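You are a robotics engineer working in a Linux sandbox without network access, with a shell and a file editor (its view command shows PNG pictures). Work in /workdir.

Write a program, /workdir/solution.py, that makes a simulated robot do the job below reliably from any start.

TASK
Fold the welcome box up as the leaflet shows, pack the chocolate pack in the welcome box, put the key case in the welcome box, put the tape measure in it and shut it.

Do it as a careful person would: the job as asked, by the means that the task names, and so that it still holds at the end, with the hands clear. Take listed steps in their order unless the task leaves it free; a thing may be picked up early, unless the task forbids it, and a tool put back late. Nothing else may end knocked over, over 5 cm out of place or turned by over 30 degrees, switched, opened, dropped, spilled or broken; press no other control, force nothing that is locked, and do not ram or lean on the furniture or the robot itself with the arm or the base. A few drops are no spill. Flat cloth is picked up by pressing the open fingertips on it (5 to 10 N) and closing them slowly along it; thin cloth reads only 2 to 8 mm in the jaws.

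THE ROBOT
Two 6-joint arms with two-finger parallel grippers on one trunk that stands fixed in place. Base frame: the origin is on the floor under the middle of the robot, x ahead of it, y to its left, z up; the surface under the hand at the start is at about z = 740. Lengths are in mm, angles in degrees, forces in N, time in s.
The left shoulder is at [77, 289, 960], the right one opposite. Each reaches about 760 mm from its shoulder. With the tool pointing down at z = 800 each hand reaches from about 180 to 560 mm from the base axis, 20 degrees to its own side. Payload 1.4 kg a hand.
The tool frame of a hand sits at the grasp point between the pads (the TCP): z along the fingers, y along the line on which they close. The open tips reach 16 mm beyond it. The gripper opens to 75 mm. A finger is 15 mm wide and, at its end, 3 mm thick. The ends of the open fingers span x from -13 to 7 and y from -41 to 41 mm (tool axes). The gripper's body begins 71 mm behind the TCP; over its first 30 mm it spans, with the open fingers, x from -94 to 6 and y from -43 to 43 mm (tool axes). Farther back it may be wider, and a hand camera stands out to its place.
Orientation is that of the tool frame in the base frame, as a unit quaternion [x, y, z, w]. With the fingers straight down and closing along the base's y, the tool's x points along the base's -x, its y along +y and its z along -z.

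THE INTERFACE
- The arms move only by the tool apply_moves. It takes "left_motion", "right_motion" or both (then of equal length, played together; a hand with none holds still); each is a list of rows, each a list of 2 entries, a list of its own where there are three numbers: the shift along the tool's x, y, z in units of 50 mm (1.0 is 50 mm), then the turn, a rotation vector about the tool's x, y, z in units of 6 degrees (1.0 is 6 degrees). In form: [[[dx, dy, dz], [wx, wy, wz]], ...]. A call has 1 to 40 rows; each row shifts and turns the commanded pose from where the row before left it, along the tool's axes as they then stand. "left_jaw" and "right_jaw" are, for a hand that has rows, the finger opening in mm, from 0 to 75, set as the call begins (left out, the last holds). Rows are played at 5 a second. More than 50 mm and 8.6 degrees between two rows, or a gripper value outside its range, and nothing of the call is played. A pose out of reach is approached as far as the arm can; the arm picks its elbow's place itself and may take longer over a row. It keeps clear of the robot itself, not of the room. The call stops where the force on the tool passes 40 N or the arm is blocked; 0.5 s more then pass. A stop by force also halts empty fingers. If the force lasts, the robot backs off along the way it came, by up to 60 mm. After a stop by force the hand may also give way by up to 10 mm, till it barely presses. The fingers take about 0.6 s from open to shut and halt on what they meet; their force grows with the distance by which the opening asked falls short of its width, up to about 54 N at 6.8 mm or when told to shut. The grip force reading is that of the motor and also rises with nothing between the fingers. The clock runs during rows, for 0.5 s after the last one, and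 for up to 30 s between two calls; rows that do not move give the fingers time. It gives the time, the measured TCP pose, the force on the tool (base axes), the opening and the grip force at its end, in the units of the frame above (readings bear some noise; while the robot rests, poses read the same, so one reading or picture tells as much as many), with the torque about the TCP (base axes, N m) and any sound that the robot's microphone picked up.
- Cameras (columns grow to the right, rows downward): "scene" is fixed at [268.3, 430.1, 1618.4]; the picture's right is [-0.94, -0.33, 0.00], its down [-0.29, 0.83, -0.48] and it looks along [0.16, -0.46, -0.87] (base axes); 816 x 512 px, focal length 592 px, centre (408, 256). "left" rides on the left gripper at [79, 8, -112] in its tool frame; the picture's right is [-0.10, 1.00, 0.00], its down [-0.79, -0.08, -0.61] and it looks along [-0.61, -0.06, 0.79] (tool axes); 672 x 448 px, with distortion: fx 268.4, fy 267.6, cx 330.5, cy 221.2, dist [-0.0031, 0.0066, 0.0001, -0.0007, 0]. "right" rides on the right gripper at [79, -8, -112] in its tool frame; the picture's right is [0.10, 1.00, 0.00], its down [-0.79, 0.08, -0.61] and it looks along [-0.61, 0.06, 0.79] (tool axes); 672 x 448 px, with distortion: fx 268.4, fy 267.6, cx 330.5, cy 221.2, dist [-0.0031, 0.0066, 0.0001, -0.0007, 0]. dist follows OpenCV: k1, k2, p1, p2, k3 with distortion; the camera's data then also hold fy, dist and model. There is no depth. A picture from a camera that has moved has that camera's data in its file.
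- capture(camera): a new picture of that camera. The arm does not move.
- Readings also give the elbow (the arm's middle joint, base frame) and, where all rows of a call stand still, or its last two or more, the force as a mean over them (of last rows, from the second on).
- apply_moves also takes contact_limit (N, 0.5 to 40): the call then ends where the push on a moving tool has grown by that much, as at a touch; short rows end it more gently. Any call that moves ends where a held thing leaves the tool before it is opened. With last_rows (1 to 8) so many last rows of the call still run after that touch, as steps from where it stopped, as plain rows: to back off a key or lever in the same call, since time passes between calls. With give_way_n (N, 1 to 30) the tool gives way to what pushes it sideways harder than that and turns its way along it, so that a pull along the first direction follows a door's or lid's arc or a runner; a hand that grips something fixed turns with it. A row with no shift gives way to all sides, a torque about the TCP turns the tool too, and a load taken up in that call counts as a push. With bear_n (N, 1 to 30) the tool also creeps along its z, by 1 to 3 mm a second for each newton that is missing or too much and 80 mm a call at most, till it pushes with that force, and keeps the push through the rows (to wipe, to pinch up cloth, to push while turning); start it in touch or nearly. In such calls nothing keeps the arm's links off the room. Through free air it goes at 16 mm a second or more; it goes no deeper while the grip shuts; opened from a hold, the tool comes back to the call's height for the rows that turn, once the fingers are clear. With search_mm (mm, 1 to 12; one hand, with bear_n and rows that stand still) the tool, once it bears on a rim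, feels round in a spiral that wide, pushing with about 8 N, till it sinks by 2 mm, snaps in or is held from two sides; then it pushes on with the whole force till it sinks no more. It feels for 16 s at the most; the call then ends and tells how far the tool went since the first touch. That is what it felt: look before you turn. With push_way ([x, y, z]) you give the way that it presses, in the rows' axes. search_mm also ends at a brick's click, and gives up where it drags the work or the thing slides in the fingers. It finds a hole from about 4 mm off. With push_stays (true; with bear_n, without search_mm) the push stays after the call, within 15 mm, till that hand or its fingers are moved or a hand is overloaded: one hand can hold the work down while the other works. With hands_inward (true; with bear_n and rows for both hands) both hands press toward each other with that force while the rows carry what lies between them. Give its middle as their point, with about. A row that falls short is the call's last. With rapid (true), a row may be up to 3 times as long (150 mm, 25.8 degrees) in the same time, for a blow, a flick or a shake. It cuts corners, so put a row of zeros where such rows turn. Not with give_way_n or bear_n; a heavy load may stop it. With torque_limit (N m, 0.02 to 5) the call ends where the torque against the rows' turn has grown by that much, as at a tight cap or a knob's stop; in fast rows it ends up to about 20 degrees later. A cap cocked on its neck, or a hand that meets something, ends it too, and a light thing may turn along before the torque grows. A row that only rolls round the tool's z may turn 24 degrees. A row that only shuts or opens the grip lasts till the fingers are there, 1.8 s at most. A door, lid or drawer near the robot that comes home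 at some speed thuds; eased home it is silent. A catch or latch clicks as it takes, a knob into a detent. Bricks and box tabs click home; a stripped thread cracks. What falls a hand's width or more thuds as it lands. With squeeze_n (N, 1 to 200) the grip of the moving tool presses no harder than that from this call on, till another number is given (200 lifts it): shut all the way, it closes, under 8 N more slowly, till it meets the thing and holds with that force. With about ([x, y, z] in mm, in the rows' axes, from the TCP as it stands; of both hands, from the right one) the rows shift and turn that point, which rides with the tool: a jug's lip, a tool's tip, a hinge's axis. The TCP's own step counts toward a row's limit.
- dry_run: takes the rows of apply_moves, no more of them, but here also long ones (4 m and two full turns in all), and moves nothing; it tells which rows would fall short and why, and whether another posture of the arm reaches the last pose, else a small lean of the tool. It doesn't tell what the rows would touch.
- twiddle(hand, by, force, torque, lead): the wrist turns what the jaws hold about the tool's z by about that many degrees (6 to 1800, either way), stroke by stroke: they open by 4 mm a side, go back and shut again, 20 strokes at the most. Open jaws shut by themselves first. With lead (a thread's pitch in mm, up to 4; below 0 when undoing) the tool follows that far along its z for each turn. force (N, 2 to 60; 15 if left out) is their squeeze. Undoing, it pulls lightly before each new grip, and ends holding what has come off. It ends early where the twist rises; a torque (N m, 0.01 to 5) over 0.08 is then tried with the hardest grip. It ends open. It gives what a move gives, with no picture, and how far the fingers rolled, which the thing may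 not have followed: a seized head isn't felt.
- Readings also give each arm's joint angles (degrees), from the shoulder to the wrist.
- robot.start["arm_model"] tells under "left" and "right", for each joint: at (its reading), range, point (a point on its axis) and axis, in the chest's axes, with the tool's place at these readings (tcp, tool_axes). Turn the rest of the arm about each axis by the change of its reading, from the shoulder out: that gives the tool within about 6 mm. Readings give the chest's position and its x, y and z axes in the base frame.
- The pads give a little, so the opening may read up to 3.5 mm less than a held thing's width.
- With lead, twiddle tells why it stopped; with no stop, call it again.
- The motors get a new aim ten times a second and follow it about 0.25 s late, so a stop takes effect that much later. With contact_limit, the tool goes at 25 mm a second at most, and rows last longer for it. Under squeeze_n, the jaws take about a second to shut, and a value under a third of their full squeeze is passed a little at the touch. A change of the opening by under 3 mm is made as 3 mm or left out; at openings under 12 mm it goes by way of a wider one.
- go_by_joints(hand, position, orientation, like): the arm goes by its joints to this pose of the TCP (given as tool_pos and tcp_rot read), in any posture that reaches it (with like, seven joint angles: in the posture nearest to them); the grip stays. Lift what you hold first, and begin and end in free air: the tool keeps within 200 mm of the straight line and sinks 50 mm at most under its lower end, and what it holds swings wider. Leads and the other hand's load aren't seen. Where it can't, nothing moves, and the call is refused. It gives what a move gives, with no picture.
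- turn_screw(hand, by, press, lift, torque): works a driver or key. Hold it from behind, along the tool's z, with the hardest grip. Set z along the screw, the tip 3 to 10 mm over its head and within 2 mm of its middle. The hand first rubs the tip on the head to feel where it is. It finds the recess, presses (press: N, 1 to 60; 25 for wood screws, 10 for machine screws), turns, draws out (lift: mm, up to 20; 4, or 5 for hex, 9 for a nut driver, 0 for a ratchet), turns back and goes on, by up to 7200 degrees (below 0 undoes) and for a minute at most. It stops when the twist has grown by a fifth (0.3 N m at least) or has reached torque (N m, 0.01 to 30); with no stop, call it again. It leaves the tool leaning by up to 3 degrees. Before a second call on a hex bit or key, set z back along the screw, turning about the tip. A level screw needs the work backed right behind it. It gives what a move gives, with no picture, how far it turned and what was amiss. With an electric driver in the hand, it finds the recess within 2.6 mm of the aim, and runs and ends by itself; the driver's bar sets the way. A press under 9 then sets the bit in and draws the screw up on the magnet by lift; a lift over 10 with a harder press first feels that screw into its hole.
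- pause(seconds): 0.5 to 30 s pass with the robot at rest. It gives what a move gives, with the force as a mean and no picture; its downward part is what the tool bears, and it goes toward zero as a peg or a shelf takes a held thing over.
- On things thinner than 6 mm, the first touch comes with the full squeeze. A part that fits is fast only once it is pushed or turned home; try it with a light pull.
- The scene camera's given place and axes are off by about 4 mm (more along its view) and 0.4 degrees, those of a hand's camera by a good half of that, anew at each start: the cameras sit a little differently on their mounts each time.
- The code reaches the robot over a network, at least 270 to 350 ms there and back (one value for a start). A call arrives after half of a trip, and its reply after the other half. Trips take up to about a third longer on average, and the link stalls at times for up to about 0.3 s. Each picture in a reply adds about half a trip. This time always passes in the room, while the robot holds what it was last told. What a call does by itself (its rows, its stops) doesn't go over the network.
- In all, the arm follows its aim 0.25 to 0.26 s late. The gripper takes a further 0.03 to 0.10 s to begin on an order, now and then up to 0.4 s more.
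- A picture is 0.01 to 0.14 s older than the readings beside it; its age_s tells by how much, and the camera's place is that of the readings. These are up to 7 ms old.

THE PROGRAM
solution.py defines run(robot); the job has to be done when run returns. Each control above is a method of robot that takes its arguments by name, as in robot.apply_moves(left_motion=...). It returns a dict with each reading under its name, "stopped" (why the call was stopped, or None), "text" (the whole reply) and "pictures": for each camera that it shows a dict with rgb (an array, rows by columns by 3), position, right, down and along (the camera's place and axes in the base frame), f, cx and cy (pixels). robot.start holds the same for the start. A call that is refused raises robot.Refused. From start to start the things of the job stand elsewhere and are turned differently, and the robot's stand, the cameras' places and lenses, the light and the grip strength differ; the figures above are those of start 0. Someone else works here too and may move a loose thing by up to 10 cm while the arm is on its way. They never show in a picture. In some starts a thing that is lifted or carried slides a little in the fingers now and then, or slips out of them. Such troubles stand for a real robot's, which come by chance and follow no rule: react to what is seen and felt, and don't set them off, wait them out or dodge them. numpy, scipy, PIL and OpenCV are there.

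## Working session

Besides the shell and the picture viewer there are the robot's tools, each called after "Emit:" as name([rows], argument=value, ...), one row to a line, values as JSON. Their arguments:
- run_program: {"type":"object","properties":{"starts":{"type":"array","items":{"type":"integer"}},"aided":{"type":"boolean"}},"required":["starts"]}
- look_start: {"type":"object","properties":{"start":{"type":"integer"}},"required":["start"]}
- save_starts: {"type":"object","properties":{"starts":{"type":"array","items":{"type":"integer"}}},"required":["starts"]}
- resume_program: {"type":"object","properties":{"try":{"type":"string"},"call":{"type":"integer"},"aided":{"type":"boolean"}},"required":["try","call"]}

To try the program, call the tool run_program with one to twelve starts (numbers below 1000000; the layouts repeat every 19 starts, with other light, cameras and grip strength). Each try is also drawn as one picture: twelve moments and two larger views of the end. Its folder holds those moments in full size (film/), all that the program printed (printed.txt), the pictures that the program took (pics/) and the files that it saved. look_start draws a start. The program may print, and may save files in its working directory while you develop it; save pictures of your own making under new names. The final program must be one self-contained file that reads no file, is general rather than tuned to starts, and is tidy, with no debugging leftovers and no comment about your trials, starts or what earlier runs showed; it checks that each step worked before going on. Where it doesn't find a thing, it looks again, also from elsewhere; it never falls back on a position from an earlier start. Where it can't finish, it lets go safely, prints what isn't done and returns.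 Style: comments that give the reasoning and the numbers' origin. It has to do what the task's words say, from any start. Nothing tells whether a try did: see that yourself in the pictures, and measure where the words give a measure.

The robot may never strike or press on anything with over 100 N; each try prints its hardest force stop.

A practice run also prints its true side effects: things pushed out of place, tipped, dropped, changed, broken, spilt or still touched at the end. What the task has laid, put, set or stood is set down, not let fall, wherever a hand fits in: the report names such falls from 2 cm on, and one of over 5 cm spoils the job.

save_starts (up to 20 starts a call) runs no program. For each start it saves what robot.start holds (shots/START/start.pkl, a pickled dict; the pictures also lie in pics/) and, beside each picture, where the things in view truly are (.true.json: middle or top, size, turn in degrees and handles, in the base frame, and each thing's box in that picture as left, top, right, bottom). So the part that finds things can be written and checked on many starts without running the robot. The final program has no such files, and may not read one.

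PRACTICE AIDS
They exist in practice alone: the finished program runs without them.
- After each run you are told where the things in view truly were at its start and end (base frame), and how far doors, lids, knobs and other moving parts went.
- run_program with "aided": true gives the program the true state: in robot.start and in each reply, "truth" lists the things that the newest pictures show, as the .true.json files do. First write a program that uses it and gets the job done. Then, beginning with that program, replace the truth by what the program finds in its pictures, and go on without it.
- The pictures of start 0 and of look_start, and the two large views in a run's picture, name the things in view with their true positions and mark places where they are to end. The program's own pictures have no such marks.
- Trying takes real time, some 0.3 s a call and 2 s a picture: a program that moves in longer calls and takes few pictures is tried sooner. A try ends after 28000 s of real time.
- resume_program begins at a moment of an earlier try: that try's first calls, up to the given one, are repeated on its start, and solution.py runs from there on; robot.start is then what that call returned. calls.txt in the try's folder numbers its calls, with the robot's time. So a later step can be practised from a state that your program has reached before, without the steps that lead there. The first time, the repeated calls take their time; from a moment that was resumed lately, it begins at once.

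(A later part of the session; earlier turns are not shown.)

```bash
cd /workdir && ls dev && sed -n 1,200p dev/tools.py 2>/dev/null | head -150
```

```text
arc.py
build.sh
cast.py
cast2.py
ck.py
clear.py
dbg.py
drop.py
dry.py
dumps.py
e1.py
e10.py
e11.py
e12.py
e13.py
e14.py
e15.py
e16.py
e17.py
e18.py
e19.py
e2.py
e20.py
e21.py
e22.py
e23.py
e24.py
e25.py
e26.py
e27.py
e28.py
e29.py
e3.py
e30.py
e31.py
e32.py
e4.py
e40.py
e5.py
e6.py
e7.py
e8.py
e9.py
ed.py
err.sh
final.py
final_099.py
final_100.py
final_107.py
head.txt
it.py
kin.py
last.sh
lg.sh
lib0.py
lid.sh
lidh.py
ll.sh
lp.sh
mont.py
p
p_066
p_082
p_095
p_098
p_099
p_old
reach.py
rect.py
st.py
steps.sh
stub.py
t1.py
t10.py
t11.py
t12.py
t13.py
t14.py
t15.py
t16.py
t2.py
t3.py
t4.py
t5.py
t6.py
t7.py
t8.py
t9.py
tuckopt.py
tuckopt2.py
tuckopt3.py
tuckopt4.py
tuckopt5.py
tucksim.py
vis0.py
vt.py
x1.py
```

```bash
cd /workdir && cat dev/dbg.py && sed -n 385,440p runs/107_start2022/calls.txt | cut -c1-220
```

```text
import pickle, base64, time, traceback
np.set_printoptions(precision=1, suppress=True, linewidth=200)
_LOG = open('log.txt', 'w')
def log(*a):
    print(*a, file=_LOG); _LOG.flush()
class Counting:
    def __init__(s, robot, n=0):
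        s._r, s.n, s.start, s.Refused, s.truth, s.calls = robot, n, robot.start, robot.Refused, robot.start.get('truth'), []
        s.known = {t['name']: t for t in s.truth or []}; s.fresh = dict.fromkeys(s.known, n)
    def __getattr__(s, name):
        f = getattr(s._r, name)
        def call(**kw):
            s.n += 1
            r = f(**kw)
            s.truth = r.get('truth') or s.truth
            for t in r.get('truth') or []: s.known[t['name']] = t; s.fresh[t['name']] = s.n
            if r.get('stopped'): log('   #%d STOPPED' % s.n, r['stopped'], r['left_force'], r['right_force'])
            ex = [l for l in r['text'].split('\n') if not l.startswith(('time_s', 'left_', 'right_', 'left joints', 'right joints', 'chest', 'taken', 'truth', 'stopped', 'stops so far'))]
            if ex and name != 'capture': log('   #%d' % s.n, ex)
            return r
        return call
_ABB = {'front wall': 'F', 'back wall': 'B', 'lid': 'lid', 'tuck flap': 'tuck'}
for _s in ('left', 'right'):
    for _a, _b in (('front ear', 'fe'), ('back ear', 'be'), ('outer wall', 'o'), ('wall top', 't'), ('inner wall', 'i'), ('lid wing', 'w')): _ABB[_s + ' ' + _a] = _s[0].upper() + _b
def truth(rig):
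    tr = rig.robot.truth or []
    d = {_ABB[t['name'][12:]]: round(t['now']) for t in tr if 'now' in t}
    b = [t for t in tr if t['name'] == 'welcome box']
    return ' '.join('%s=%d' % (k, d[k]) for k in _ABB.values() if k in d and d[k] != 0) + (' box %d,%d,%d y%d t%d' % (*b[0]['centre'], b[0]['yaw'] + 90, b[0].get('tilt', 0)) if b else '')
def vec(v, n=0): return '(' + ','.join('%.*f' % (n, x) for x in v).replace('-0,', '0,') + ')'
def _load(self, hand):
    q = self.joints(hand)
    lag = self.arms[hand].inverse(self.command[hand], q)[0] - q - self.lead[hand]
    return np.linalg.lstsq(self.arms[hand].giving(q) / JOINT_LAG[:, None], lag / JOINT_LAG, rcond=None)[0]
Rig.load = _load
def state(rig, label='', hands=HANDS):
    B = inv(rig.belief.box()); s = ''
    for h in hands:
        w = carry(B @ rig.where(h), TIP); g = carry(B @ rig.goal[h], TIP)
        s += ' %s %s d%s F%s' % (h[0].upper(), vec(w), vec(w - g), vec(B[:3, :3] @ rig.load(h), 1))
    if rig.holder: s += ' H%s' % vec(rig.force(rig.holder))
    log('#%d %s%s | %s' % (rig.robot.n, label, s, truth(rig)))
def snap(rig, label, *cams):
    for c in cams or ('scene',):
        r = rig.robot.capture(camera=c)['pictures'][c]
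        cv2.imwrite('s%03d_%s_%s.png' % (rig.robot.n, label, c[0]), r['rgb'][..., ::-1])
    state(rig, label)
def checkpoint(rig, name, extra=None):
    d = {k: v for k, v in rig.__dict__.items() if k not in ('robot', 'reply', 'arms', 'belief', 'room')}
    if hasattr(rig, 'room'): d['_room'] = {k: v for k, v in rig.room.__dict__.items() if k != 'rig'}
    d['reply'] = {k: v for k, v in rig.reply.items() if k not in ('pictures', 'truth')}
    pickle.dump(dict(d=d, arms={h: a.__dict__ for h, a in rig.arms.items()}, belief=rig.belief.__dict__, n=rig.robot.n, extra=extra, known=rig.robot.known), open('ck_%s.pkl' % name, 'wb'))
def restore(robot):
    c = min((pickle.loads(base64.b64decode(k)) for k in CKPT), key=lambda c: abs(c['d']['reply']['time_s'] - robot.start['time_s']) + abs(np.array(c['d']['reply']['left_tool_pos']) - robot.start['left_tool_pos']).sum()); rig = Rig.__new__(Rig); rig.__dict__.update(c['d'])
    rig.robot = Counting(robot, c['n']); rig.arms = {}
    rig.robot.known = {**c.get('known', {}), **rig.robot.known}; rig.robot.fresh = {**dict.fromkeys(rig.robot.known, 0), **rig.robot.fresh}
    for h, a in c['arms'].items():
        rig.arms[h] = Arm.__new__(Arm); rig.arms[h].__dict__.update(a)
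    rig.belief = Belief(); rig.belief.__dict__.update(c['belief']); rig.extra = c['extra']
    if not isinstance(rig.clicks, dict):
        rig.clicks = rig.__dict__.pop('locked'); rig.rolling = 'left'; rig.__dict__.setdefault('seen', dict(rig.angles))
        x, _, yaw = rig.begun; ahead = max(400.0, x - 45)
        rig._room = dict(nearest=max(300.0, x - 70), turned=np.array([ahead, 0, 90 if yaw > 0 else -90]), home=np.array([ahead + 5, 0, 0]))
    if hasattr(rig, '_room'): rig.room = Workspace.__new__(Workspace); rig.room.__dict__.update(rig._room, rig=rig)
    rig.__dict__.setdefault('bearing', dict.fromkeys(HANDS, TIP)); rig.room.__dict__.setdefault('failed', {n: [] for n in ITEMS})
    rig.__dict__.setdefault('cramped', False); rig.__dict__.setdefault('laid', None); rig.__dict__.setdefault('askew', {}); rig.room.__dict__.setdefault('put_right', dict.fromkeys(ITEMS, 0))
    for a in rig.arms.values(): a.limits[2, 0] = 36
    if not hasattr(rig, 'push'): rig.push = {h: np.zeros(3) for h in HANDS}
    return rig
def true_angles(rig):
    return {t['name'][12:].replace(' wall', '').replace(' flap', '').replace('wall top', 'top').replace('lid wing', 'wing'): t['now'] for t in rig.robot.truth if 'now' in t}
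def true_box(rig):
    b = [t for t in rig.robot.truth if t['name'] == 'welcome box'][0]
    return pose([*b['centre'][:2], TABLE], turn([0, 0, b['yaw'] + 90]))
385 845.3 s apply_moves
386 847.9 s apply_moves
387 850.1 s apply_moves
388 857.9 s pause
389 860.0 s apply_moves
390 862.1 s apply_moves
391 870.0 s pause
392 872.0 s apply_moves
393 873.7 s apply_moves
394 875.3 s apply_moves
395 876.8 s apply_moves
396 879.7 s apply_moves
397 880.1 s capture
398 880.6 s capture
399 883.5 s apply_moves
400 884.8 s apply_moves
401 886.7 s apply_moves
402 888.0 s apply_moves
403 889.2 s apply_moves
404 890.6 s apply_moves
405 891.8 s apply_moves
406 893.6 s apply_moves
407 906.4 s pause
408 907.9 s apply_moves
409 910.0 s apply_moves
410 913.0 s apply_moves
411 913.4 s capture
412 913.9 s capture
413 917.6 s apply_moves
414 919.3 s apply_moves
415 921.3 s apply_moves
416 923.3 s apply_moves
417 925.0 s apply_moves
418 926.5 s apply_moves
419 930.0 s apply_moves
420 930.4 s capture
421 930.9 s capture
422 934.5 s apply_moves
423 936.1 s apply_moves
424 938.2 s apply_moves
425 941.6 s apply_moves
426 950.5 s pause
427 952.1 s apply_moves
428 953.8 s apply_moves
429 955.5 s apply_moves
430 959.0 s apply_moves
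431 959.3 s capture
432 959.8 s capture
433 964.8 s apply_moves
434 968.5 s apply_moves
435 969.8 s apply_moves
436 970.8 s apply_moves
437 972.1 s apply_moves
438 973.6 s apply_moves
439 975.1 s apply_moves
440 978.4 s apply_moves
```

```bash
cd /workdir && ls runs/107_start2018 runs/104_start1026 | head -80; sed -n 395,430p runs/107_start2018/calls.txt | cut -c1-220; cat runs/107_start2018/printed.txt
```

```text
runs/104_start1026:
calls.txt
ck_042.pkl
ck_058.pkl
ck_075.pkl
ck_098.pkl
ck_112.pkl
ck_144.pkl
ck_166.pkl
ck_175.pkl
ck_184.pkl
ck_207.pkl
ck_230.pkl
ck_242.pkl
ck_294.pkl
ck_306.pkl
ck_359.pkl
ck_380.pkl
ck_400.pkl
ck_417.pkl
ck_434.pkl
ck_448.pkl
ck_459.pkl
d112_box.pkl
d144_box.pkl
d166_box.pkl
d175_box.pkl
d184_box.pkl
d206_box.pkl
d229_box.pkl
d242_box.pkl
d294_box.pkl
d306_box.pkl
d359_box.pkl
d379_box.pkl
d399_box.pkl
d416_box.pkl
d434_box.pkl
d448_box.pkl
d459_box.pkl
d478_box.pkl
film
film.png
log.txt
pics
printed.txt
solution.py

runs/107_start2018:
calls.txt
film
film.png
pics
printed.txt
solution.py
395 850.7 s pause
396 853.0 s apply_moves
397 854.6 s apply_moves
398 856.2 s apply_moves
399 857.6 s apply_moves
400 860.5 s apply_moves
401 860.8 s capture
402 861.3 s capture
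403 864.4 s apply_moves
404 865.6 s apply_moves
405 867.5 s apply_moves
406 868.7 s apply_moves
407 869.9 s apply_moves
408 871.1 s apply_moves
409 872.4 s apply_moves
410 873.4 s apply_moves
411 875.2 s apply_moves
412 878.1 s apply_moves
413 880.1 s apply_moves
414 883.0 s apply_moves
415 885.0 s apply_moves
416 887.5 s apply_moves
417 888.5 s go_by_joints
418 889.5 s go_by_joints
419 889.9 s capture
420 890.4 s capture
421 891.9 s apply_moves
422 893.5 s apply_moves
423 895.8 s apply_moves
424 896.0 s capture
425 896.5 s capture
426 897.9 s apply_moves
427 899.5 s apply_moves
428 901.8 s apply_moves
429 902.1 s capture
430 902.6 s capture
squaring the wings: stopped in row 2 (right hand): the force on the tool passed its limit at 40 N (the readings are from after the stop); the commanded pose is now the measured one; looking again
folding the tuck flap: the left hand cannot reach [ 467.  126. 1011.]; looking again
folding the tuck flap: the left hand cannot reach [ 466.  126. 1011.]; looking again
folding the tuck flap: the left hand cannot reach [ 466.  126. 1011.]; looking again
folding the tuck flap: the left hand cannot reach [ 468.  126. 1011.]; looking again
Gave up (folding the tuck flap): the lid is not shut.
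```

```bash
cd /workdir && for d in runs/098* runs/099* runs/103* runs/104* runs/108* runs/109*; do [ -f $d/log.txt ] || continue; echo "== $d"; awk '/>> squaring/{f=1} f&&/(seen|STOP|SNAG)/{print; if ($0 ~ /seen/) f=0} f&&/ (156|clamped) /{print}' $d/log.txt | sed -E 's/ (L|R)(fe|be|o|t|i)=[0-9-]+//g' | cut -c1-230; done | head -120
```

```text
== runs/098_start19
#551 156 L (46,51,135) d(-1,1,1) F(0.3,-2.6,-0.9) R (48,-53,135) d(1,-3,1) F(0.1,3.3,-1.4) | B=90 lid=1 tuck=-2 Lw=158 Rw=159 box 423,8,742 y-3 t0
#552 clamped L (38,50,134) d(0,0,3) F(0.8,-3.1,-1.6) R (40,-53,133) d(1,-2,2) F(0.4,3.8,-2.5) | B=90 lid=8 tuck=-1 Lw=159 Rw=159 box 424,8,741 y-3 t0
#558 seen 2v q0.95 err (-1.5,0.4,-0.5)  | F=90 lid=3 Lw=95 Rw=95 box 423,13,741 y-1 t0
== runs/098_start20
#420 156 L (49,52,135) d(2,2,2) F(0.3,-3.1,-1.0) R (48,-53,133) d(1,-2,-0) F(0.2,2.9,-1.5) | B=90 lid=1 Lw=158 Rw=157 box 410,7,741 y0 t0
#421 clamped L (40,51,134) d(1,1,3) F(0.6,-3.4,-2.0) R (40,-53,132) d(1,-2,1) F(1.0,3.8,-2.0) | B=91 lid=8 Lw=159 Rw=158 box 410,7,741 y0 t0
#427 seen 2v q0.95 err (-0.1,0.5,0.0)  | F=90 lid=3 tuck=1 Lw=95 Rw=94 box 411,6,741 y-1 t0
== runs/098_start22
   #415 STOPPED stopped in row 2 (right hand): the held thing left the tool; the commanded pose is now the measured one [0.6, 1.1, -0.2] [-0.1, -1.6, 1.3]
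#416 156 L (47,52,135) d(1,1,1) F(0.2,-2.2,-1.5) R (50,-50,138) d(4,1,5) F(0.5,2.7,-1.4) | lid=2 Lw=158 Rw=163 box 399,1,742 y1 t0
#417 clamped L (40,52,133) d(1,1,2) F(0.3,-2.5,-2.3) R (42,-49,137) d(3,1,6) F(0.5,2.8,-2.4) | lid=8 tuck=1 Lw=159 Rw=162 box 400,1,742 y1 t0
#425 seen 2v q0.96 err (-1.9,-0.3,0.4)  | tuck=1 Lw=95 Rw=95 box 400,1,741 y1 t0
== runs/098_start23
#417 156 L (47,54,134) d(1,4,0) F(0.4,-3.8,-1.8) R (47,-51,135) d(1,-1,2) F(0.2,3.2,-1.9) | lid=1 tuck=-2 Lw=158 Rw=157 box 400,3,741 y-1 t0
#418 clamped L (39,53,132) d(0,3,1) F(0.4,-4.0,-2.9) R (40,-51,134) d(1,-1,2) F(0.7,3.8,-2.7) | lid=7 tuck=-1 Lw=159 Rw=159 box 400,3,741 y-1 t0
#424 seen 2v q0.95 err (-1.1,-0.7,0.1)  | tuck=1 Lw=95 Rw=95 box 400,3,741 y-1 t0
== runs/098_start25
#432 156 L (49,52,134) d(2,1,1) F(-0.3,-2.1,-0.9) R (48,-51,135) d(1,0,2) F(0.7,3.5,-1.7) | lid=1 tuck=-1 Lw=159 Rw=160 box 409,-3,741 y-1 t0
#433 clamped L (40,51,133) d(1,1,1) F(-0.2,-2.2,-1.5) R (39,-51,134) d(0,0,3) F(0.8,3.8,-2.8) | lid=8 Lw=159 Rw=159 box 409,-3,742 y-1 t0
#439 seen 2v q0.96 err (0.0,1.1,0.8)  | tuck=1 Lw=95 Rw=95 box 409,-3,741 y-1 t0
== runs/098_start26
#422 156 L (50,51,137) d(3,1,4) F(0.2,-4.2,-2.6) R (48,-52,134) d(1,-1,1) F(0.1,2.0,0.3) | lid=1 tuck=-1 Lw=159 Rw=156 box 421,-1,741 y-1 t0
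#423 clamped L (41,50,135) d(3,0,4) F(0.9,-4.9,-3.8) R (39,-51,133) d(0,0,2) F(0.1,2.1,-0.6) | lid=8 tuck=-1 Lw=160 Rw=158 box 420,-2,741 y-1 t0
#429 seen 2v q0.95 err (-0.5,-0.1,0.8) Li-3 | tuck=1 Lw=96 Rw=95 box 421,-1,741 y-1 t0
== runs/098_start30
#402 156 L (48,52,135) d(2,2,2) F(0.6,-3.4,-2.0) R (46,-51,135) d(0,0,2) F(0.0,2.6,-1.0) | lid=2 Lw=160 Rw=157 box 414,0,741 y-2 t0
#403 clamped L (41,52,134) d(2,2,3) F(1.5,-4.5,-3.1) R (40,-50,134) d(1,1,3) F(0.2,2.9,-1.8) | lid=8 tuck=1 Lw=160 Rw=158 box 414,0,741 y-2 t0
#409 seen 2v q0.96 err (-0.8,-0.6,-0.7)  | tuck=1 Lw=95 Rw=95 box 415,-1,741 y-2 t0
== runs/098_start34
#421 156 L (49,54,134) d(2,4,0) F(0.4,-3.5,-1.3) R (47,-53,134) d(1,-3,1) F(0.2,2.8,-1.5) | lid=1 tuck=-2 Lw=158 Rw=157 box 419,4,741 y-3 t0
#422 clamped L (42,54,133) d(3,3,2) F(0.7,-4.1,-2.5) R (39,-52,133) d(1,-2,1) F(0.4,2.9,-2.4) | lid=8 Lw=159 Rw=157 box 419,4,741 y-3 t0
#428 seen 2v q0.95 err (0.3,1.7,-0.8)  | tuck=1 Lw=95 Rw=93 box 420,5,741 y-2 t0
== runs/104_start1026
#441 156 L (48,53,133) d(1,3,0) F(0.4,-2.8,-1.9) R (48,-52,135) d(2,-2,2) F(0.6,3.6,-2.6) | lid=1 tuck=-1 Lw=156 Rw=157 box 420,0,741 y1 t0
#442 clamped L (41,53,132) d(2,2,1) F(0.9,-3.1,-2.0) R (42,-53,134) d(3,-2,3) F(0.6,3.9,-3.3) | lid=7 Lw=156 Rw=158 box 420,0,742 y0 t0
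#448 seen 2v q0.96 err (-1.0,0.9,-0.0)  | tuck=1 Lw=94 Rw=94 box 421,0,741 y0 t0
== runs/104_start139
#426 156 L (48,53,133) d(1,3,-1) F(0.5,-2.9,-0.9) R (47,-52,134) d(0,-1,0) F(-0.4,2.6,-1.1) | lid=1 tuck=-1 Lw=156 Rw=158 box 405,6,741 y-2 t0
#427 clamped L (40,52,132) d(2,2,0) F(0.3,-2.9,-1.8) R (40,-51,133) d(1,-1,1) F(0.1,3.4,-2.1) | lid=8 Lw=156 Rw=159 box 406,6,741 y-2 t0
#433 seen 2v q0.96 err (-0.4,1.4,-0.0)  | tuck=1 Lw=94 Rw=95 box 406,6,741 y-1 t0
```

```bash
cd /workdir && cat > dev/probe.py <<'EOF'
import cv2, numpy as np
def run(robot):
    r = robot.start
    for k in ('left_tool_pos','left_tcp_rot','left_grip_width','left_grip_force','left_force','right_tool_pos','right_tcp_rot','right_grip_width','right_grip_force','right_force'): print(k, r[k])
    for c in ('scene','left','right'):
        r = robot.capture(camera=c)
        cv2.imwrite('p_%s.png' % c, r['pictures'][c]['rgb'][..., ::-1])
        print(c, [(t['name'][12:], round(t['now'],1)) for t in r['truth'] if 'now' in t and ('wing' in t['name'] or 'lid' in t['name'] or 'tuck' in t['name'] or 'back wall' in t['name'])], [(t['centre'], t['yaw']) for t in r['truth'] if t['name']=='welcome box'])
EOF
cp solution.py dev/sol_keep.py; cp dev/probe.py solution.py; cat runs/108_start2022/printed.txt | cut -c1-400; cat runs/109_start2022/printed.txt | cut -c1-400
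```

```text
[469.4, 8.3, 996.5] [-0.5, 0.9, 0.3] [475.4, -91.8, 799.4] [1.8, 0.1, -0.3] 53.8
[('tuck flap', 54.9), ('right lid wing', 86.9), ('lid', -0.0), ('left lid wing', 85.0)]
[('welcome box', [409.0, -1.0, 741.0], -90.0, 0), ('chocolate pack', [410.0, -1.0, 751.0], -89.0, 0), ('key case', [412.0, -2.0, 767.0], 90.0, 0), ('tape measure', [414.0, -2.0, 783.0], -88.0, 0)]
[413.5, 2.9, 876.7] [-3.0, 1.2, 4.9] [470.6, -68.2, 794.7] [1.1, 0.5, 0.2] 54.2
[('tuck flap', 130.2), ('lid', 25.0), ('right lid wing', 86.9), ('left lid wing', 85.1)]
[('welcome box', [409.0, -1.0, 741.0], -90.0, 0), ('chocolate pack', [410.0, -1.0, 751.0], -89.0, 0), ('key case', [411.0, -2.0, 767.0], 90.0, 0), ('tape measure', [414.0, -2.0, 783.0], -88.0, 0), ('leaflet', [769.0, -48.0, 873.0], -90.0, 0)]
```

Emit:
resume_program(try="107_start2022", call=406, aided=true)

```text
start 2022: the program ran to its end; ended at 895 s after 3 calls; force stops 0; side effects: welcome box flap is still touched; welcome box right dust is still touched; welcome box left dust is still touched; picture: runs/110_start2022/film.png
truly, at the start (base frame, mm): welcome box middle [350.0, -25.0, 741.0], turned -85.0 degrees; chocolate pack middle [347.0, -386.0, 748.0], turned 97.0 degrees; welcome box inside top [354.0, -24.0, 743.0], turned -85.0 degrees; key case middle [245.0, 184.0, 748.0], turned 92.0 degrees; tape measure middle [275.0, 328.0, 748.0], turned 81.0 degrees; welcome box right outer wall middle [363.0, -162.0, 741.0], turned to -0.0 degrees (shut 90.0, open 0.0); welcome box right wall top middle [366.0, -200.0, 741.0], turned to 0.0 degrees (shut 90.0, open 0.0); welcome box left wall top middle [333.0, 150.0, 741.0], turned to 0.0 degrees (shut 90.0, open 0.0); welcome box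 left inner wall middle [329.0, 187.0, 741.0], turned to 0.0 degrees (shut 90.0, open 0.0); welcome box right inner wall middle [370.0, -237.0, 741.0], turned to 0.0 degrees (shut 90.0, open 0.0); welcome box left outer wall middle [337.0, 113.0, 741.0], turned to -0.0 degrees (shut 90.0, open 0.0); welcome box right front ear middle [270.0, -159.0, 741.0], turned to -0.0 degrees (shut 90.0, open 0.0); welcome box left back ear middle [429.0, 110.0, 741.0], turned to 0.0 degrees (shut 90.0, open 0.0); welcome box right back ear middle [453.0, -142.0, 741.0], turned to 0.0 degrees (shut 90.0, open 0.0); welcome box left front ear middle [246.0, 92.0, 741.0], turned to -0.0 degrees (shut 90.0, open 0.0); welcome box front wall middle [257.0, -34.0, 741.0], turned to 0.0 degrees (shut 90.0, open 0.0)
truly, at the end (base frame, mm): welcome box middle [426.0, 7.0, 741.0], turned -92.0 degrees; chocolate pack middle [427.0, 6.0, 751.0], turned -91.0 degrees; key case middle [427.0, 5.0, 767.0], turned 88.0 degrees; tape measure middle [429.0, 5.0, 783.0], turned -90.0 degrees; welcome box left lid wing middle [465.0, 77.0, 866.0], turned to 144.4 degrees (shut 90.0, open 0.0); welcome box right lid wing middle [462.0, -65.0, 866.0], turned to 146.0 degrees (shut 90.0, open 0.0); welcome box left wall top middle [429.0, 107.0, 810.0], turned to 90.5 degrees (shut 90.0, open 0.0); welcome box right wall top middle [423.0, -93.0, 810.0], turned to 91.3 degrees (shut 90.0, open 0.0); welcome box lid middle [478.0, 6.0, 868.0], turned to 6.9 degrees (shut 90.0, open 0.0); welcome box left inner wall middle [429.0, 103.0, 776.0], turned to 88.9 degrees (shut 90.0, open 0.0); welcome box left outer wall middle [429.0, 111.0, 776.0], turned to 89.6 degrees (shut 90.0, open 0.0);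 welcome box right inner wall middle [423.0, -89.0, 776.0], turned to 88.1 degrees (shut 90.0, open 0.0); welcome box right outer wall middle [423.0, -96.0, 776.0], turned to 89.6 degrees (shut 90.0, open 0.0); welcome box tuck flap middle [469.0, 6.0, 955.0], turned to -2.4 degrees (shut 90.0, open 0.0); welcome box left front ear middle [396.0, 108.0, 775.0], turned to 89.5 degrees (shut 90.0, open 0.0); welcome box right front ear middle [390.0, -92.0, 775.0], turned to 89.5 degrees (shut 90.0, open 0.0)
truly, parts that move: welcome box right outer wall turns from 90 (shut) to 0 (open) degrees: -0 at the start, -0 to 90.4 on the way, 89.6 at the end; welcome box right wall top turns from 90 (shut) to 0 (open) degrees: 0 at the start, 0 to 99.7 on the way, 91.3 at the end; welcome box left wall top turns from 90 (shut) to 0 (open) degrees: 0 at the start, 0 to 93 on the way, 90.5 at the end; welcome box left inner wall turns from 90 (shut) to 0 (open) degrees: 0 at the start, -5.9 to 109.5 on the way, 88.9 at the end; welcome box right inner wall turns from 90 (shut) to 0 (open) degrees: 0 at the start, -5.3 to 99.1 on the way, 88.1 at the end; welcome box left outer wall turns from 90 (shut) to 0 (open) degrees: -0 at the start, -0 to 90.4 on the way, 89.6 at the end; welcome box right front ear turns from 90 (shut) to 0 (open) degrees: -0 at the start, -12.7 to 151.2 on the way, 89.5 at the end; welcome box left back ear turns from 90 (shut) to 0 (open) degrees: 0 at the start, -22.3 to 145.3 on the way, 89.5 at the end
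left_tool_pos [467.4, 85.6, 884.6]
left_tcp_rot [0.631, 0.602, -0.278, 0.402]
left_grip_width 20.8
left_grip_force 1.8
left_force [0.3, 16.4, 0.6]
right_tool_pos [462.8, -74.6, 884.4]
right_tcp_rot [-0.611, 0.623, 0.278, 0.401]
right_grip_width 19.5
right_grip_force 1.2
right_force [-0.4, -14.7, 1.3]
scene [('left lid wing', 144.4), ('right lid wing', 146.0), ('lid', 6.9)] [([426.0, 7.0, 741.0], -92.0)]
left [('left lid wing', 144.4), ('right lid wing', 146.0), ('lid', 6.9)] [([426.0, 7.0, 741.0], -92.0)]
right [('left lid wing', 144.4), ('right lid wing', 146.0), ('lid', 6.9), ('tuck flap', -2.4)] [([426.0, 7.0, 741.0], -92.0)]
```

```bash
cd /workdir && cp dev/sol_keep.py solution.py && python3 -c "
import cv2,numpy as np
a=[cv2.imread('runs/110_start2022/p_%s.png'%c) for c in ('scene','left','right')]
s=cv2.resize(a[0][130:330,400:700],None,fx=2.24,fy=2.24,interpolation=cv2.INTER_CUBIC)[:448,:672]
cv2.imwrite('/tmp/v.png',np.vstack([np.hstack([a[1],a[2]]),np.hstack([s,cv2.resize(a[0],(672,448))])]))"
```

```text
(no output)
```

View /tmp/v.png

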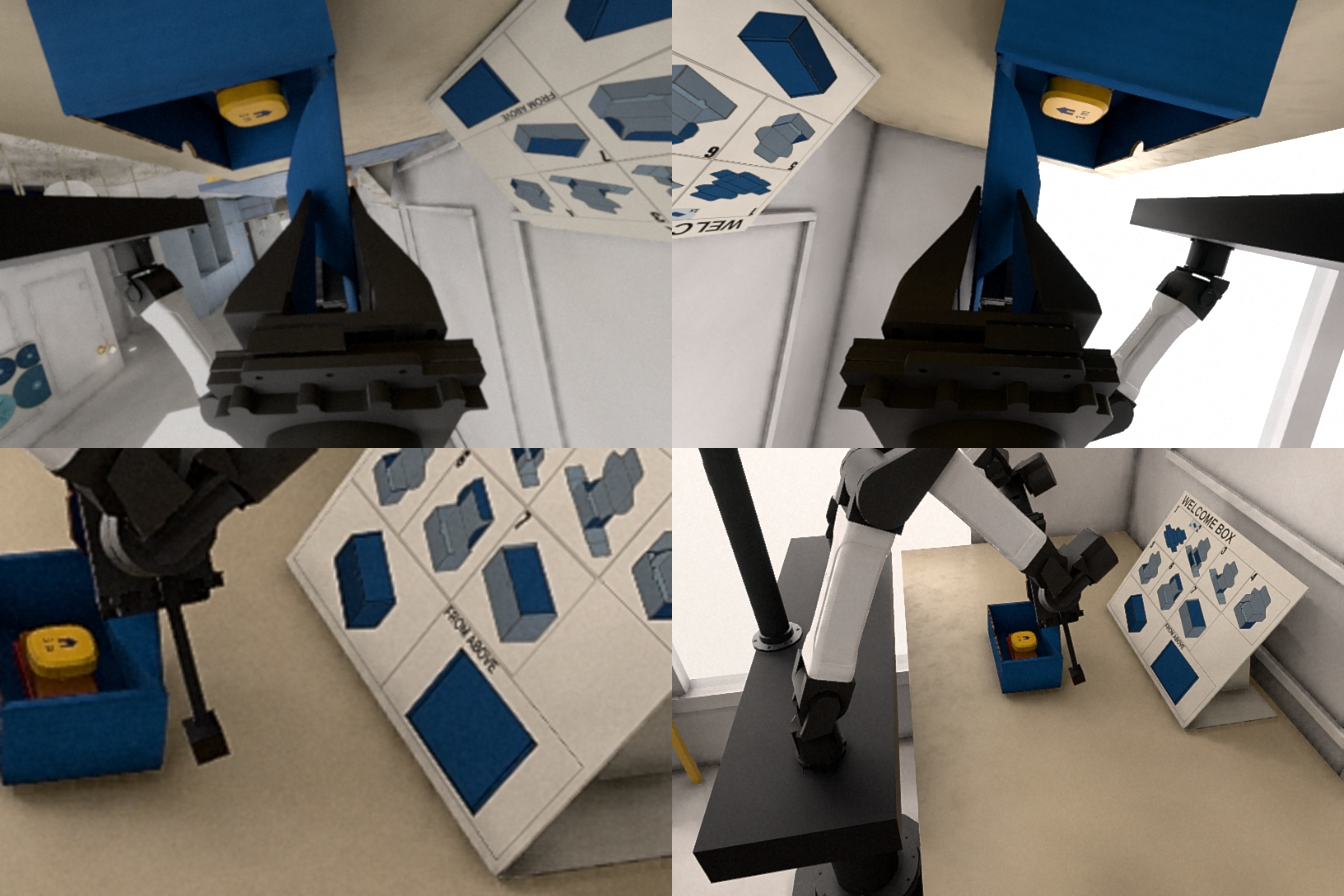

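```bash
cd /workdir && cat dev/p/30_blank.py && sed -n 1,70p dev/p/45_fingers.py && grep -n "TIP\b" dev/p/10_geom.py dev/p/20_arm.py | head; grep -n "def attitude" -A8 dev/p/10_geom.py
```

```text
# ---------------------------------------------------------------- the box's panels

# Each panel of the blank: its parent, a point and the direction of its crease (turning about it folds the panel up),
# and its outline, all in the box's frame with the blank flat. Measured from rectified pictures and fitted to 0.3 mm.
# An outline point marked True begins a cut edge that shows against the table.
def _left_panels():
    return {
        "front ear": ("front", (0, 100), (1, 0), [(-62.5, 100, False), (-62.5, 154.7, True), (-110, 154.7, True),
                                                  (-122.7, 131, True), (-125.9, 100, False)]),
        "back ear": ("back", (0, 100), (1, 0), [(125.9, 100, True), (122.7, 131, True), (110, 154.7, True),
                                                (62.5, 154.7, False), (62.5, 100, False)]),
        "outer": ("floor", (0, 103), (1, 0), [(60, 103, False), (60, 157, True), (60, 172.5, False), (-60, 172.5, True),
                                              (-60, 157, False), (-60, 103, False)]),
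        "top": ("outer", (0, 172.5), (1, 0), [(56, 172.5, False), (56, 179.2, False), (-56, 179.2, False),
                                              (-56, 172.5, False)]),
        "inner": ("top", (0, 179.2), (1, 0), [(55.6, 179.2, True), (53, 245.5, True), (42, 245.5, False), (20, 245.5, True),
                                              (-20, 245.5, False), (-42, 245.5, True), (-53, 245.5, True),
                                              (-55.6, 179.2, False)]),
        "wing": ("lid", (0, 92.5), (1, 0), [(235.3, 92.5, True), (214.4, 152.1, True), (177.4, 152.1, True),
                                            (166, 143.4, True), (155, 134.6, True), (140.2, 119, True), (132.5, 104, False),
                                            (131, 92.5, False)]),
    }


PANELS = {
    "floor": (None, None, None, [(59.3, -103, False), (59.3, 103, False), (-59.3, 103, False), (-59.3, -103, False)]),
    "front": ("floor", (-59.3, 0), (0, 1), [(-59.3, -100, False), (-59.3, 100, False), (-127.5, 100, True), (-127.5, 11, False),
                                            (-118, 5, False), (-118, -5, False), (-127.5, -11, True), (-127.5, -100, False)]),
    "back": ("floor", (59.3, 0), (0, -1), [(127.8, -100, False), (127.8, 100, False), (59.3, 100, False), (59.3, -100, False)]),
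    "lid": ("back", (127.8, 0), (0, -1), [(241.5, -92.5, False), (241.5, 92.5, False), (127.8, 92.5, False),
                                          (127.8, -92.5, False)]),
    "tuck": ("lid", (241.5, 0), (0, -1), [(241.5, -87.6, True), (282.4, -87.6, True), (291, -86, True), (298, -81.4, True),
                                          (302.7, -74.4, True), (304.5, -66, True), (304.5, 66, True), (302.7, 74.4, True),
                                          (298, 81.4, True), (291, 86, True), (282.4, 87.6, True), (241.5, 87.6, False)]),
}
for _name, (_parent, _point, _axis, _line) in _left_panels().items():
    _own = _parent in ("outer", "top")
    PANELS["left " + _name] = ("left " * _own + _parent, _point, _axis, _line)
    # Mirrored and run through backwards, so that every outline goes anticlockwise.
    PANELS["right " + _name] = ("right " * _own + _parent, (0, -_point[1]), (-1, 0),
                                [(x, -y, _line[i - 1][2]) for i, (x, y, _) in reversed(list(enumerate(_line)))])
CREASES = [name for name in PANELS if name != "floor"]
HALF_DEPTH, HALF_WIDTH, WALL = 59.3, 103.0, 68.5     # from the floor's middle to its creases; the walls' height
LID, TUCK = 113.7, 63.0                              # from crease to crease or end
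SIDE_FLAP = 142.5                                    # outer wall, top and inner wall together


def panel_poses(angles):
    """Where each panel lies in the box's frame when the creases stand at `angles` (degrees, 0 if not named)."""
    poses = {}
    for name, (parent, point, axis, _) in PANELS.items():
        if parent is None:
            poses[name] = np.eye(4)
        else:
            hinge = np.array([*point, CARD / 2])
            R = turn(np.array([*axis, 0.0]) * angles.get(name, 0.0))
            poses[name] = poses[parent] @ pose(hinge - R @ hinge, R)
    return poses


def edge_points(names, step=5.0, every=False):
    """Points on the panels' cut edges (on all edges with `every`), the outward direction at each and its panel."""
    points, outward, owners = [], [], []
    for name in names:
        line = PANELS[name][3]
        for a, b in zip(line, line[1:] + line[:1]):
            if a[2] or every:
                along = np.array([b[0] - a[0], b[1] - a[1], 0.0])
                count = max(1, int(np.linalg.norm(along) / step))
                for t in (np.arange(count) + 0.5) / count:
                    points.append(np.array([a[0], a[1], CARD]) + t * along)
                    outward.append(unit([along[1], -along[0], 0]))
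                    owners.append(name)
    return np.array(points), np.array(outward), np.array(owners)


def fit_fingers(picture):
    """How far a hand's camera sits from its nominal mount, from the outline of its open fingers; None if unclear."""
    mount = CAMERA_MOUNT[picture.name]
    ends = np.array([np.array([a, b]) * [1, side, 1] for a, b in FINGER_OUTLINE for side in (1, -1)])
    shares = np.linspace(0.15, 0.85, 8)[:, None, None]
    points = (ends[:, 0] + shares * (ends[:, 1] - ends[:, 0])).reshape(-1, 3)
    ahead = (ends[:, 0] + (shares + 0.05) * (ends[:, 1] - ends[:, 0])).reshape(-1, 3)

    def pixels(shift, places=points):
        return picture.pixels(carry(inv(pose(shift) @ mount), places))

    tangent = pixels(np.zeros(3), ahead) - pixels(np.zeros(3))
    across = tangent[:, ::-1] * [1, -1] / np.linalg.norm(tangent, axis=1, keepdims=True)
    offsets = np.arange(-32, 32.1, 0.25)
    colours = picture.sample(picture.rgb, pixels(np.zeros(3))[:, None] + offsets[None, :, None] * across[:, None])
    sharp = np.linalg.norm(np.gradient(colours, axis=1), axis=2)
    sharp /= sharp.max(1, keepdims=True) + 2
    # Search the mount's tolerance for the shift that lays the most outline on sharp edges: coarse, then fine.
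    shift, rows = np.zeros(3), np.arange(len(points))
    for step in (1.0, 0.25, 0.06):
        grid = np.stack(np.meshgrid(*[np.arange(-7, 8) * step] * 3), -1).reshape(-1, 3)
        base = ((pixels(shift) - pixels(np.zeros(3))) * across).sum(1)
        J = np.stack([((pixels(shift + e) - pixels(shift)) * across).sum(1) for e in np.eye(3)])
        index = np.clip(np.round((base + grid @ J + 32) * 4).astype(int), 0, len(offsets) - 1)
        score = ndimage.gaussian_filter1d(sharp, 4 * step + 1, axis=1)[rows, index].mean(1)
        shift = shift + grid[score.argmax()]
    return shift if score.max() > 0.45 else None
dev/p/10_geom.py:13:TIP = np.array([-0.5, 0.0, 15.5])   # the middle of the shut fingertips' end, in the tool frame
dev/p/20_arm.py:50:    def giving(self, q, on_tool=TIP):
92:def attitude(yaw=0.0, pitch=0.0, roll=0.0):
93-    """A hand that faces `yaw`, its fingers swung from straight down by `pitch` to its front and `roll` to its left."""
94-    return turn([0, 0, yaw]) @ turn([roll, 0, 0]) @ turn([0, -pitch, 0]) @ DOWN
```

```bash
cd /workdir && for d in runs/098* runs/104*; do echo "== $d"; awk '/>> squaring/{f=1} f&&/ (in|120|134|146|156|clamped) /{print} /clamped/{f=0}' $d/log.txt | sed -E 's/ (L|R)(fe|be|o|t|i)=[0-9-]+//g' | cut -c1-170; done | head -60
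```

```text
== runs/098_start19
#547 in L (38,77,132) d(-3,-4,-1) F(0.1,-1.3,0.5) R (38,-76,135) d(-3,5,2) F(0.3,1.3,-0.0) | B=90 lid=-3 tuck=-1 Lw=108 Rw=111 box 426,8,741 y-4 t0
#548 120 L (38,72,132) d(-1,2,-1) F(-0.1,-1.9,-0.6) R (38,-69,134) d(-1,0,1) F(0.4,1.5,-0.8) | B=90 tuck=-1 Lw=116 Rw=121 box 426,8,741 y-4 t0
#549 134 L (41,60,134) d(-1,0,1) F(-0.2,-1.8,0.0) R (42,-61,133) d(1,-1,0) F(-0.1,1.6,0.0) | B=90 tuck=-1 Lw=132 Rw=135 box 426,6,741 y-3 t0
#550 146 L (43,52,135) d(-1,-2,2) F(0.2,-1.6,0.5) R (46,-55,134) d(2,-1,1) F(0.2,2.4,-0.7) | B=90 lid=1 Lw=146 Rw=148 box 425,6,741 y-3 t0
#551 156 L (46,51,135) d(-1,1,1) F(0.3,-2.6,-0.9) R (48,-53,135) d(1,-3,1) F(0.1,3.3,-1.4) | B=90 lid=1 tuck=-2 Lw=158 Rw=159 box 423,8,742 y-3 t0
#552 clamped L (38,50,134) d(0,0,3) F(0.8,-3.1,-1.6) R (40,-53,133) d(1,-2,2) F(0.4,3.8,-2.5) | B=90 lid=8 tuck=-1 Lw=159 Rw=159 box 424,8,741 y-3 t0
== runs/098_start20
#416 in L (40,75,136) d(-1,-6,3) F(0.1,-0.7,0.8) R (38,-75,137) d(-2,6,4) F(0.3,1.0,0.3) | B=90 lid=-3 tuck=-1 Lw=111 Rw=110 box 410,7,741 y-1 t0
#417 120 L (39,70,132) d(-1,1,-1) F(0.2,-1.7,-0.9) R (37,-70,131) d(-2,-1,-2) F(0.1,1.5,-0.7) | B=90 tuck=-1 Lw=119 Rw=118 box 410,8,741 y-1 t0
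#418 134 L (43,63,132) d(1,2,-1) F(0.3,-2.1,-0.3) R (41,-62,132) d(0,-1,-1) F(0.1,1.9,-0.6) | B=90 tuck=-1 Lw=132 Rw=132 box 411,7,741 y-1 t0
#419 146 L (46,55,134) d(1,1,1) F(0.0,-2.0,-0.0) R (44,-54,132) d(0,0,-1) F(-0.1,1.5,0.1) | B=90 lid=1 tuck=-1 Lw=146 Rw=146 box 411,7,741 y-1 t0
#420 156 L (49,52,135) d(2,2,2) F(0.3,-3.1,-1.0) R (48,-53,133) d(1,-2,-0) F(0.2,2.9,-1.5) | B=90 lid=1 Lw=158 Rw=157 box 410,7,741 y0 t0
#421 clamped L (40,51,134) d(1,1,3) F(0.6,-3.4,-2.0) R (40,-53,132) d(1,-2,1) F(1.0,3.8,-2.0) | B=91 lid=8 Lw=159 Rw=158 box 410,7,741 y0 t0
== runs/098_start22
#411 in L (37,75,137) d(-3,-6,4) F(0.5,-1.0,0.3) R (38,-75,138) d(-2,6,6) F(0.2,1.0,0.1) | lid=-2 tuck=-1 Lw=111 Rw=111 box 401,1,741 y1 t0
#412 120 L (37,69,133) d(-2,0,0) F(0.2,-1.5,-0.9) R (37,-68,136) d(-2,1,3) F(0.6,2.1,-1.3) | Lw=120 Rw=121 box 401,1,741 y1 t0
#413 134 L (40,61,132) d(-1,1,-1) F(0.1,-1.6,-0.4) R (40,-59,136) d(-1,2,3) F(0.1,2.0,-1.1) | lid=1 Lw=134 Rw=136 box 401,0,741 y1 t0
#414 146 L (43,52,134) d(-1,-2,1) F(-0.2,-1.0,-0.2) R (43,-51,137) d(-1,4,4) F(-0.2,1.2,-0.3) | lid=1 tuck=-2 Lw=148 Rw=148 box 400,1,741 y1 t0
   #415 STOPPED stopped in row 2 (right hand): the held thing left the tool; the commanded pose is now the measured one [0.6, 1.1, -0.2] [-0.1, -1.6, 1.3]
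#416 156 L (47,52,135) d(1,1,1) F(0.2,-2.2,-1.5) R (50,-50,138) d(4,1,5) F(0.5,2.7,-1.4) | lid=2 Lw=158 Rw=163 box 399,1,742 y1 t0
#417 clamped L (40,52,133) d(1,1,2) F(0.3,-2.5,-2.3) R (42,-49,137) d(3,1,6) F(0.5,2.8,-2.4) | lid=8 tuck=1 Lw=159 Rw=162 box 400,1,742 y1 t0
== runs/098_start23
#413 in L (36,75,135) d(-4,-6,2) F(-0.2,-0.8,0.1) R (38,-76,135) d(-2,5,2) F(0.1,1.2,-0.1) | lid=-3 tuck=-1 Lw=110 Rw=109 box 401,3,741 y0 t0
#414 120 L (37,70,131) d(-2,1,-2) F(-0.3,-1.2,-0.7) R (37,-71,132) d(-1,-1,-1) F(0.3,1.9,-0.8) | tuck=-1 Lw=119 Rw=119 box 402,3,741 y0 t0
#415 134 L (40,62,132) d(-1,1,-1) F(-0.0,-1.5,-0.4) R (40,-61,133) d(0,0,-0) F(0.4,2.4,-0.9) | lid=1 tuck=-1 Lw=133 Rw=133 box 402,3,741 y-1 t0
#416 146 L (44,56,132) d(0,2,-1) F(0.0,-2.1,-0.6) R (44,-54,134) d(1,0,1) F(0.2,2.4,-0.8) | lid=1 tuck=-1 Lw=147 Rw=147 box 401,3,741 y0 t0
#417 156 L (47,54,134) d(1,4,0) F(0.4,-3.8,-1.8) R (47,-51,135) d(1,-1,2) F(0.2,3.2,-1.9) | lid=1 tuck=-2 Lw=158 Rw=157 box 400,3,741 y-1 t0
#418 clamped L (39,53,132) d(0,3,1) F(0.4,-4.0,-2.9) R (40,-51,134) d(1,-1,2) F(0.7,3.8,-2.7) | lid=7 tuck=-1 Lw=159 Rw=159 box 400,3,741 y-1 t0
== runs/098_start25
#428 in L (39,74,136) d(-1,-7,3) F(-0.3,-0.5,0.1) R (41,-75,138) d(0,5,5) F(0.5,1.4,-0.0) | lid=-3 Lw=111 Rw=110 box 410,-2,741 y-2 t0
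#429 120 L (39,71,132) d(0,1,-1) F(0.1,-1.8,-1.1) R (37,-71,131) d(-2,-1,-2) F(0.7,1.9,-0.3) | Lw=118 Rw=118 box 410,-2,741 y-2 t0
#430 134 L (42,60,133) d(1,0,-0) F(-0.3,-1.4,-0.3) R (41,-62,133) d(-1,-2,0) F(0.5,2.2,-0.1) | lid=1 tuck=-1 Lw=133 Rw=132 box 410,-3,741 y-2 t0
#431 146 L (46,55,133) d(2,1,0) F(-0.6,-1.4,-0.4) R (45,-53,135) d(1,1,2) F(0.6,3.0,-1.3) | lid=1 tuck=-1 Lw=146 Rw=147 box 410,-3,741 y-1 t0
#432 156 L (49,52,134) d(2,1,1) F(-0.3,-2.1,-0.9) R (48,-51,135) d(1,0,2) F(0.7,3.5,-1.7) | lid=1 tuck=-1 Lw=159 Rw=160 box 409,-3,741 y-1 t0
#433 clamped L (40,51,133) d(1,1,1) F(-0.2,-2.2,-1.5) R (39,-51,134) d(0,0,3) F(0.8,3.8,-2.8) | lid=8 Lw=159 Rw=159 box 409,-3,742 y-1 t0
== runs/098_start26
#418 in L (40,76,136) d(-1,-4,3) F(0.5,-1.9,-0.4) R (38,-75,136) d(-2,5,3) F(0.0,0.6,1.0) | lid=-3 tuck=-1 Lw=110 Rw=110 box 420,-3,741 y1 t0
#419 120 L (38,70,132) d(-1,1,-1) F(0.7,-2.8,-1.6) R (38,-71,133) d(-1,-2,-0) F(0.6,2.0,-0.3) | tuck=-1 Lw=121 Rw=116 box 421,-2,741 y1 t0
#420 134 L (40,60,134) d(-1,0,1) F(0.7,-2.8,-1.5) R (42,-60,134) d(1,1,1) F(0.0,1.7,0.2) | lid=1 tuck=-1 Lw=137 Rw=131 box 421,0,741 y1 t0
#421 146 L (45,55,135) d(1,1,2) F(0.7,-3.8,-2.4) R (45,-54,134) d(1,0,0) F(0.0,1.6,0.4) | lid=1 tuck=-1 Lw=149 Rw=144 box 421,1,741 y0 t0
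#422 156 L (50,51,137) d(3,1,4) F(0.2,-4.2,-2.6) R (48,-52,134) d(1,-1,1) F(0.1,2.0,0.3) | lid=1 tuck=-1 Lw=159 Rw=156 box 421,-1,741 y-1 t0
#423 clamped L (41,50,135) d(3,0,4) F(0.9,-4.9,-3.8) R (39,-51,133) d(0,0,2) F(0.1,2.1,-0.6) | lid=8 tuck=-1 Lw=160 Rw=158 box 420,-2,741 y-1 t0
== runs/098_start30
#398 in L (41,77,135) d(0,-4,2) F(0.2,-1.9,-0.6) R (38,-75,136) d(-2,5,3) F(0.4,1.4,-0.2) | lid=-3 Lw=109 Rw=110 box 414,-2,741 y-1 t0
#399 120 L (38,71,132) d(0,2,-1) F(0.5,-2.5,-1.2) R (39,-72,132) d(0,-3,-0) F(0.4,3.1,-2.6) | Lw=117 Rw=118 box 414,-2,741 y-1 t0
#400 134 L (41,59,134) d(0,-2,1) F(0.3,-1.6,0.3) R (41,-59,135) d(0,2,2) F(0.0,2.0,-0.7) | lid=1 tuck=-1 Lw=136 Rw=134 box 415,-1,741 y-1 t0
#401 146 L (45,54,135) d(1,0,1) F(0.5,-2.3,-0.8) R (44,-54,135) d(0,0,2) F(-0.1,2.0,-0.9) | lid=1 tuck=-1 Lw=148 Rw=145 box 414,0,741 y-1 t0
#402 156 L (48,52,135) d(2,2,2) F(0.6,-3.4,-2.0) R (46,-51,135) d(0,0,2) F(0.0,2.6,-1.0) | lid=2 Lw=160 Rw=157 box 414,0,741 y-2 t0
#403 clamped L (41,52,134) d(2,2,3) F(1.5,-4.5,-3.1) R (40,-50,134) d(1,1,3) F(0.2,2.9,-1.8) | lid=8 tuck=1 Lw=160 Rw=158 box 414,0,741 y-2 t0
== runs/098_start34
#417 in L (37,74,134) d(-3,-6,1) F(-0.1,-0.2,1.0) R (37,-74,136) d(-3,6,3) F(0.3,0.7,0.5) | lid=-3 Lw=111 Rw=111 box 420,3,741 y-3 t0
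#418 120 L (39,70,133) d(0,1,0) F(0.2,-1.5,-0.6) R (40,-70,133) d(1,-1,0) F(-0.2,1.8,-1.5) | Lw=121 Rw=118 box 421,4,741 y-2 t0
#419 134 L (40,60,133) d(-1,0,-0) F(-0.0,-1.0,0.3) R (42,-61,133) d(0,-1,0) F(0.2,2.0,-0.8) | lid=1 tuck=-1 Lw=136 Rw=132 box 421,4,741 y-2 t0
#420 146 L (44,55,133) d(0,1,-0) F(0.2,-1.9,-0.7) R (44,-54,133) d(0,1,0) F(-0.4,1.0,0.4) | lid=1 tuck=-1 Lw=147 Rw=146 box 420,5,741 y-2 t0
#421 156 L (49,54,134) d(2,4,0) F(0.4,-3.5,-1.3) R (47,-53,134) d(1,-3,1) F(0.2,2.8,-1.5) | lid=1 tuck=-2 Lw=158 Rw=157 box 419,4,741 y-3 t0
#422 clamped L (42,54,133) d(3,3,2) F(0.7,-4.1,-2.5) R (39,-52,133) d(1,-2,1) F(0.4,2.9,-2.4) | lid=8 Lw=159 Rw=157 box 419,4,741 y-3 t0
== runs/104_start1026
#437 in L (39,74,135) d(-2,-7,2) F(-0.2,-0.2,0.9) R (38,-77,134) d(-2,4,1) F(0.2,1.9,-0.7) | lid=-3 Lw=111 Rw=109 box 420,0,741 y0 t0
#438 120 L (40,71,133) d(1,1,0) F(0.2,-2.3,-2.0) R (39,-73,133) d(0,-3,0) F(0.7,4.2,-3.1) | lid=-1 Lw=118 Rw=118 box 421,0,741 y0 t0
```

```bash
cd /workdir && cp dev/probe.py solution.py
```

```text
(no output)
```

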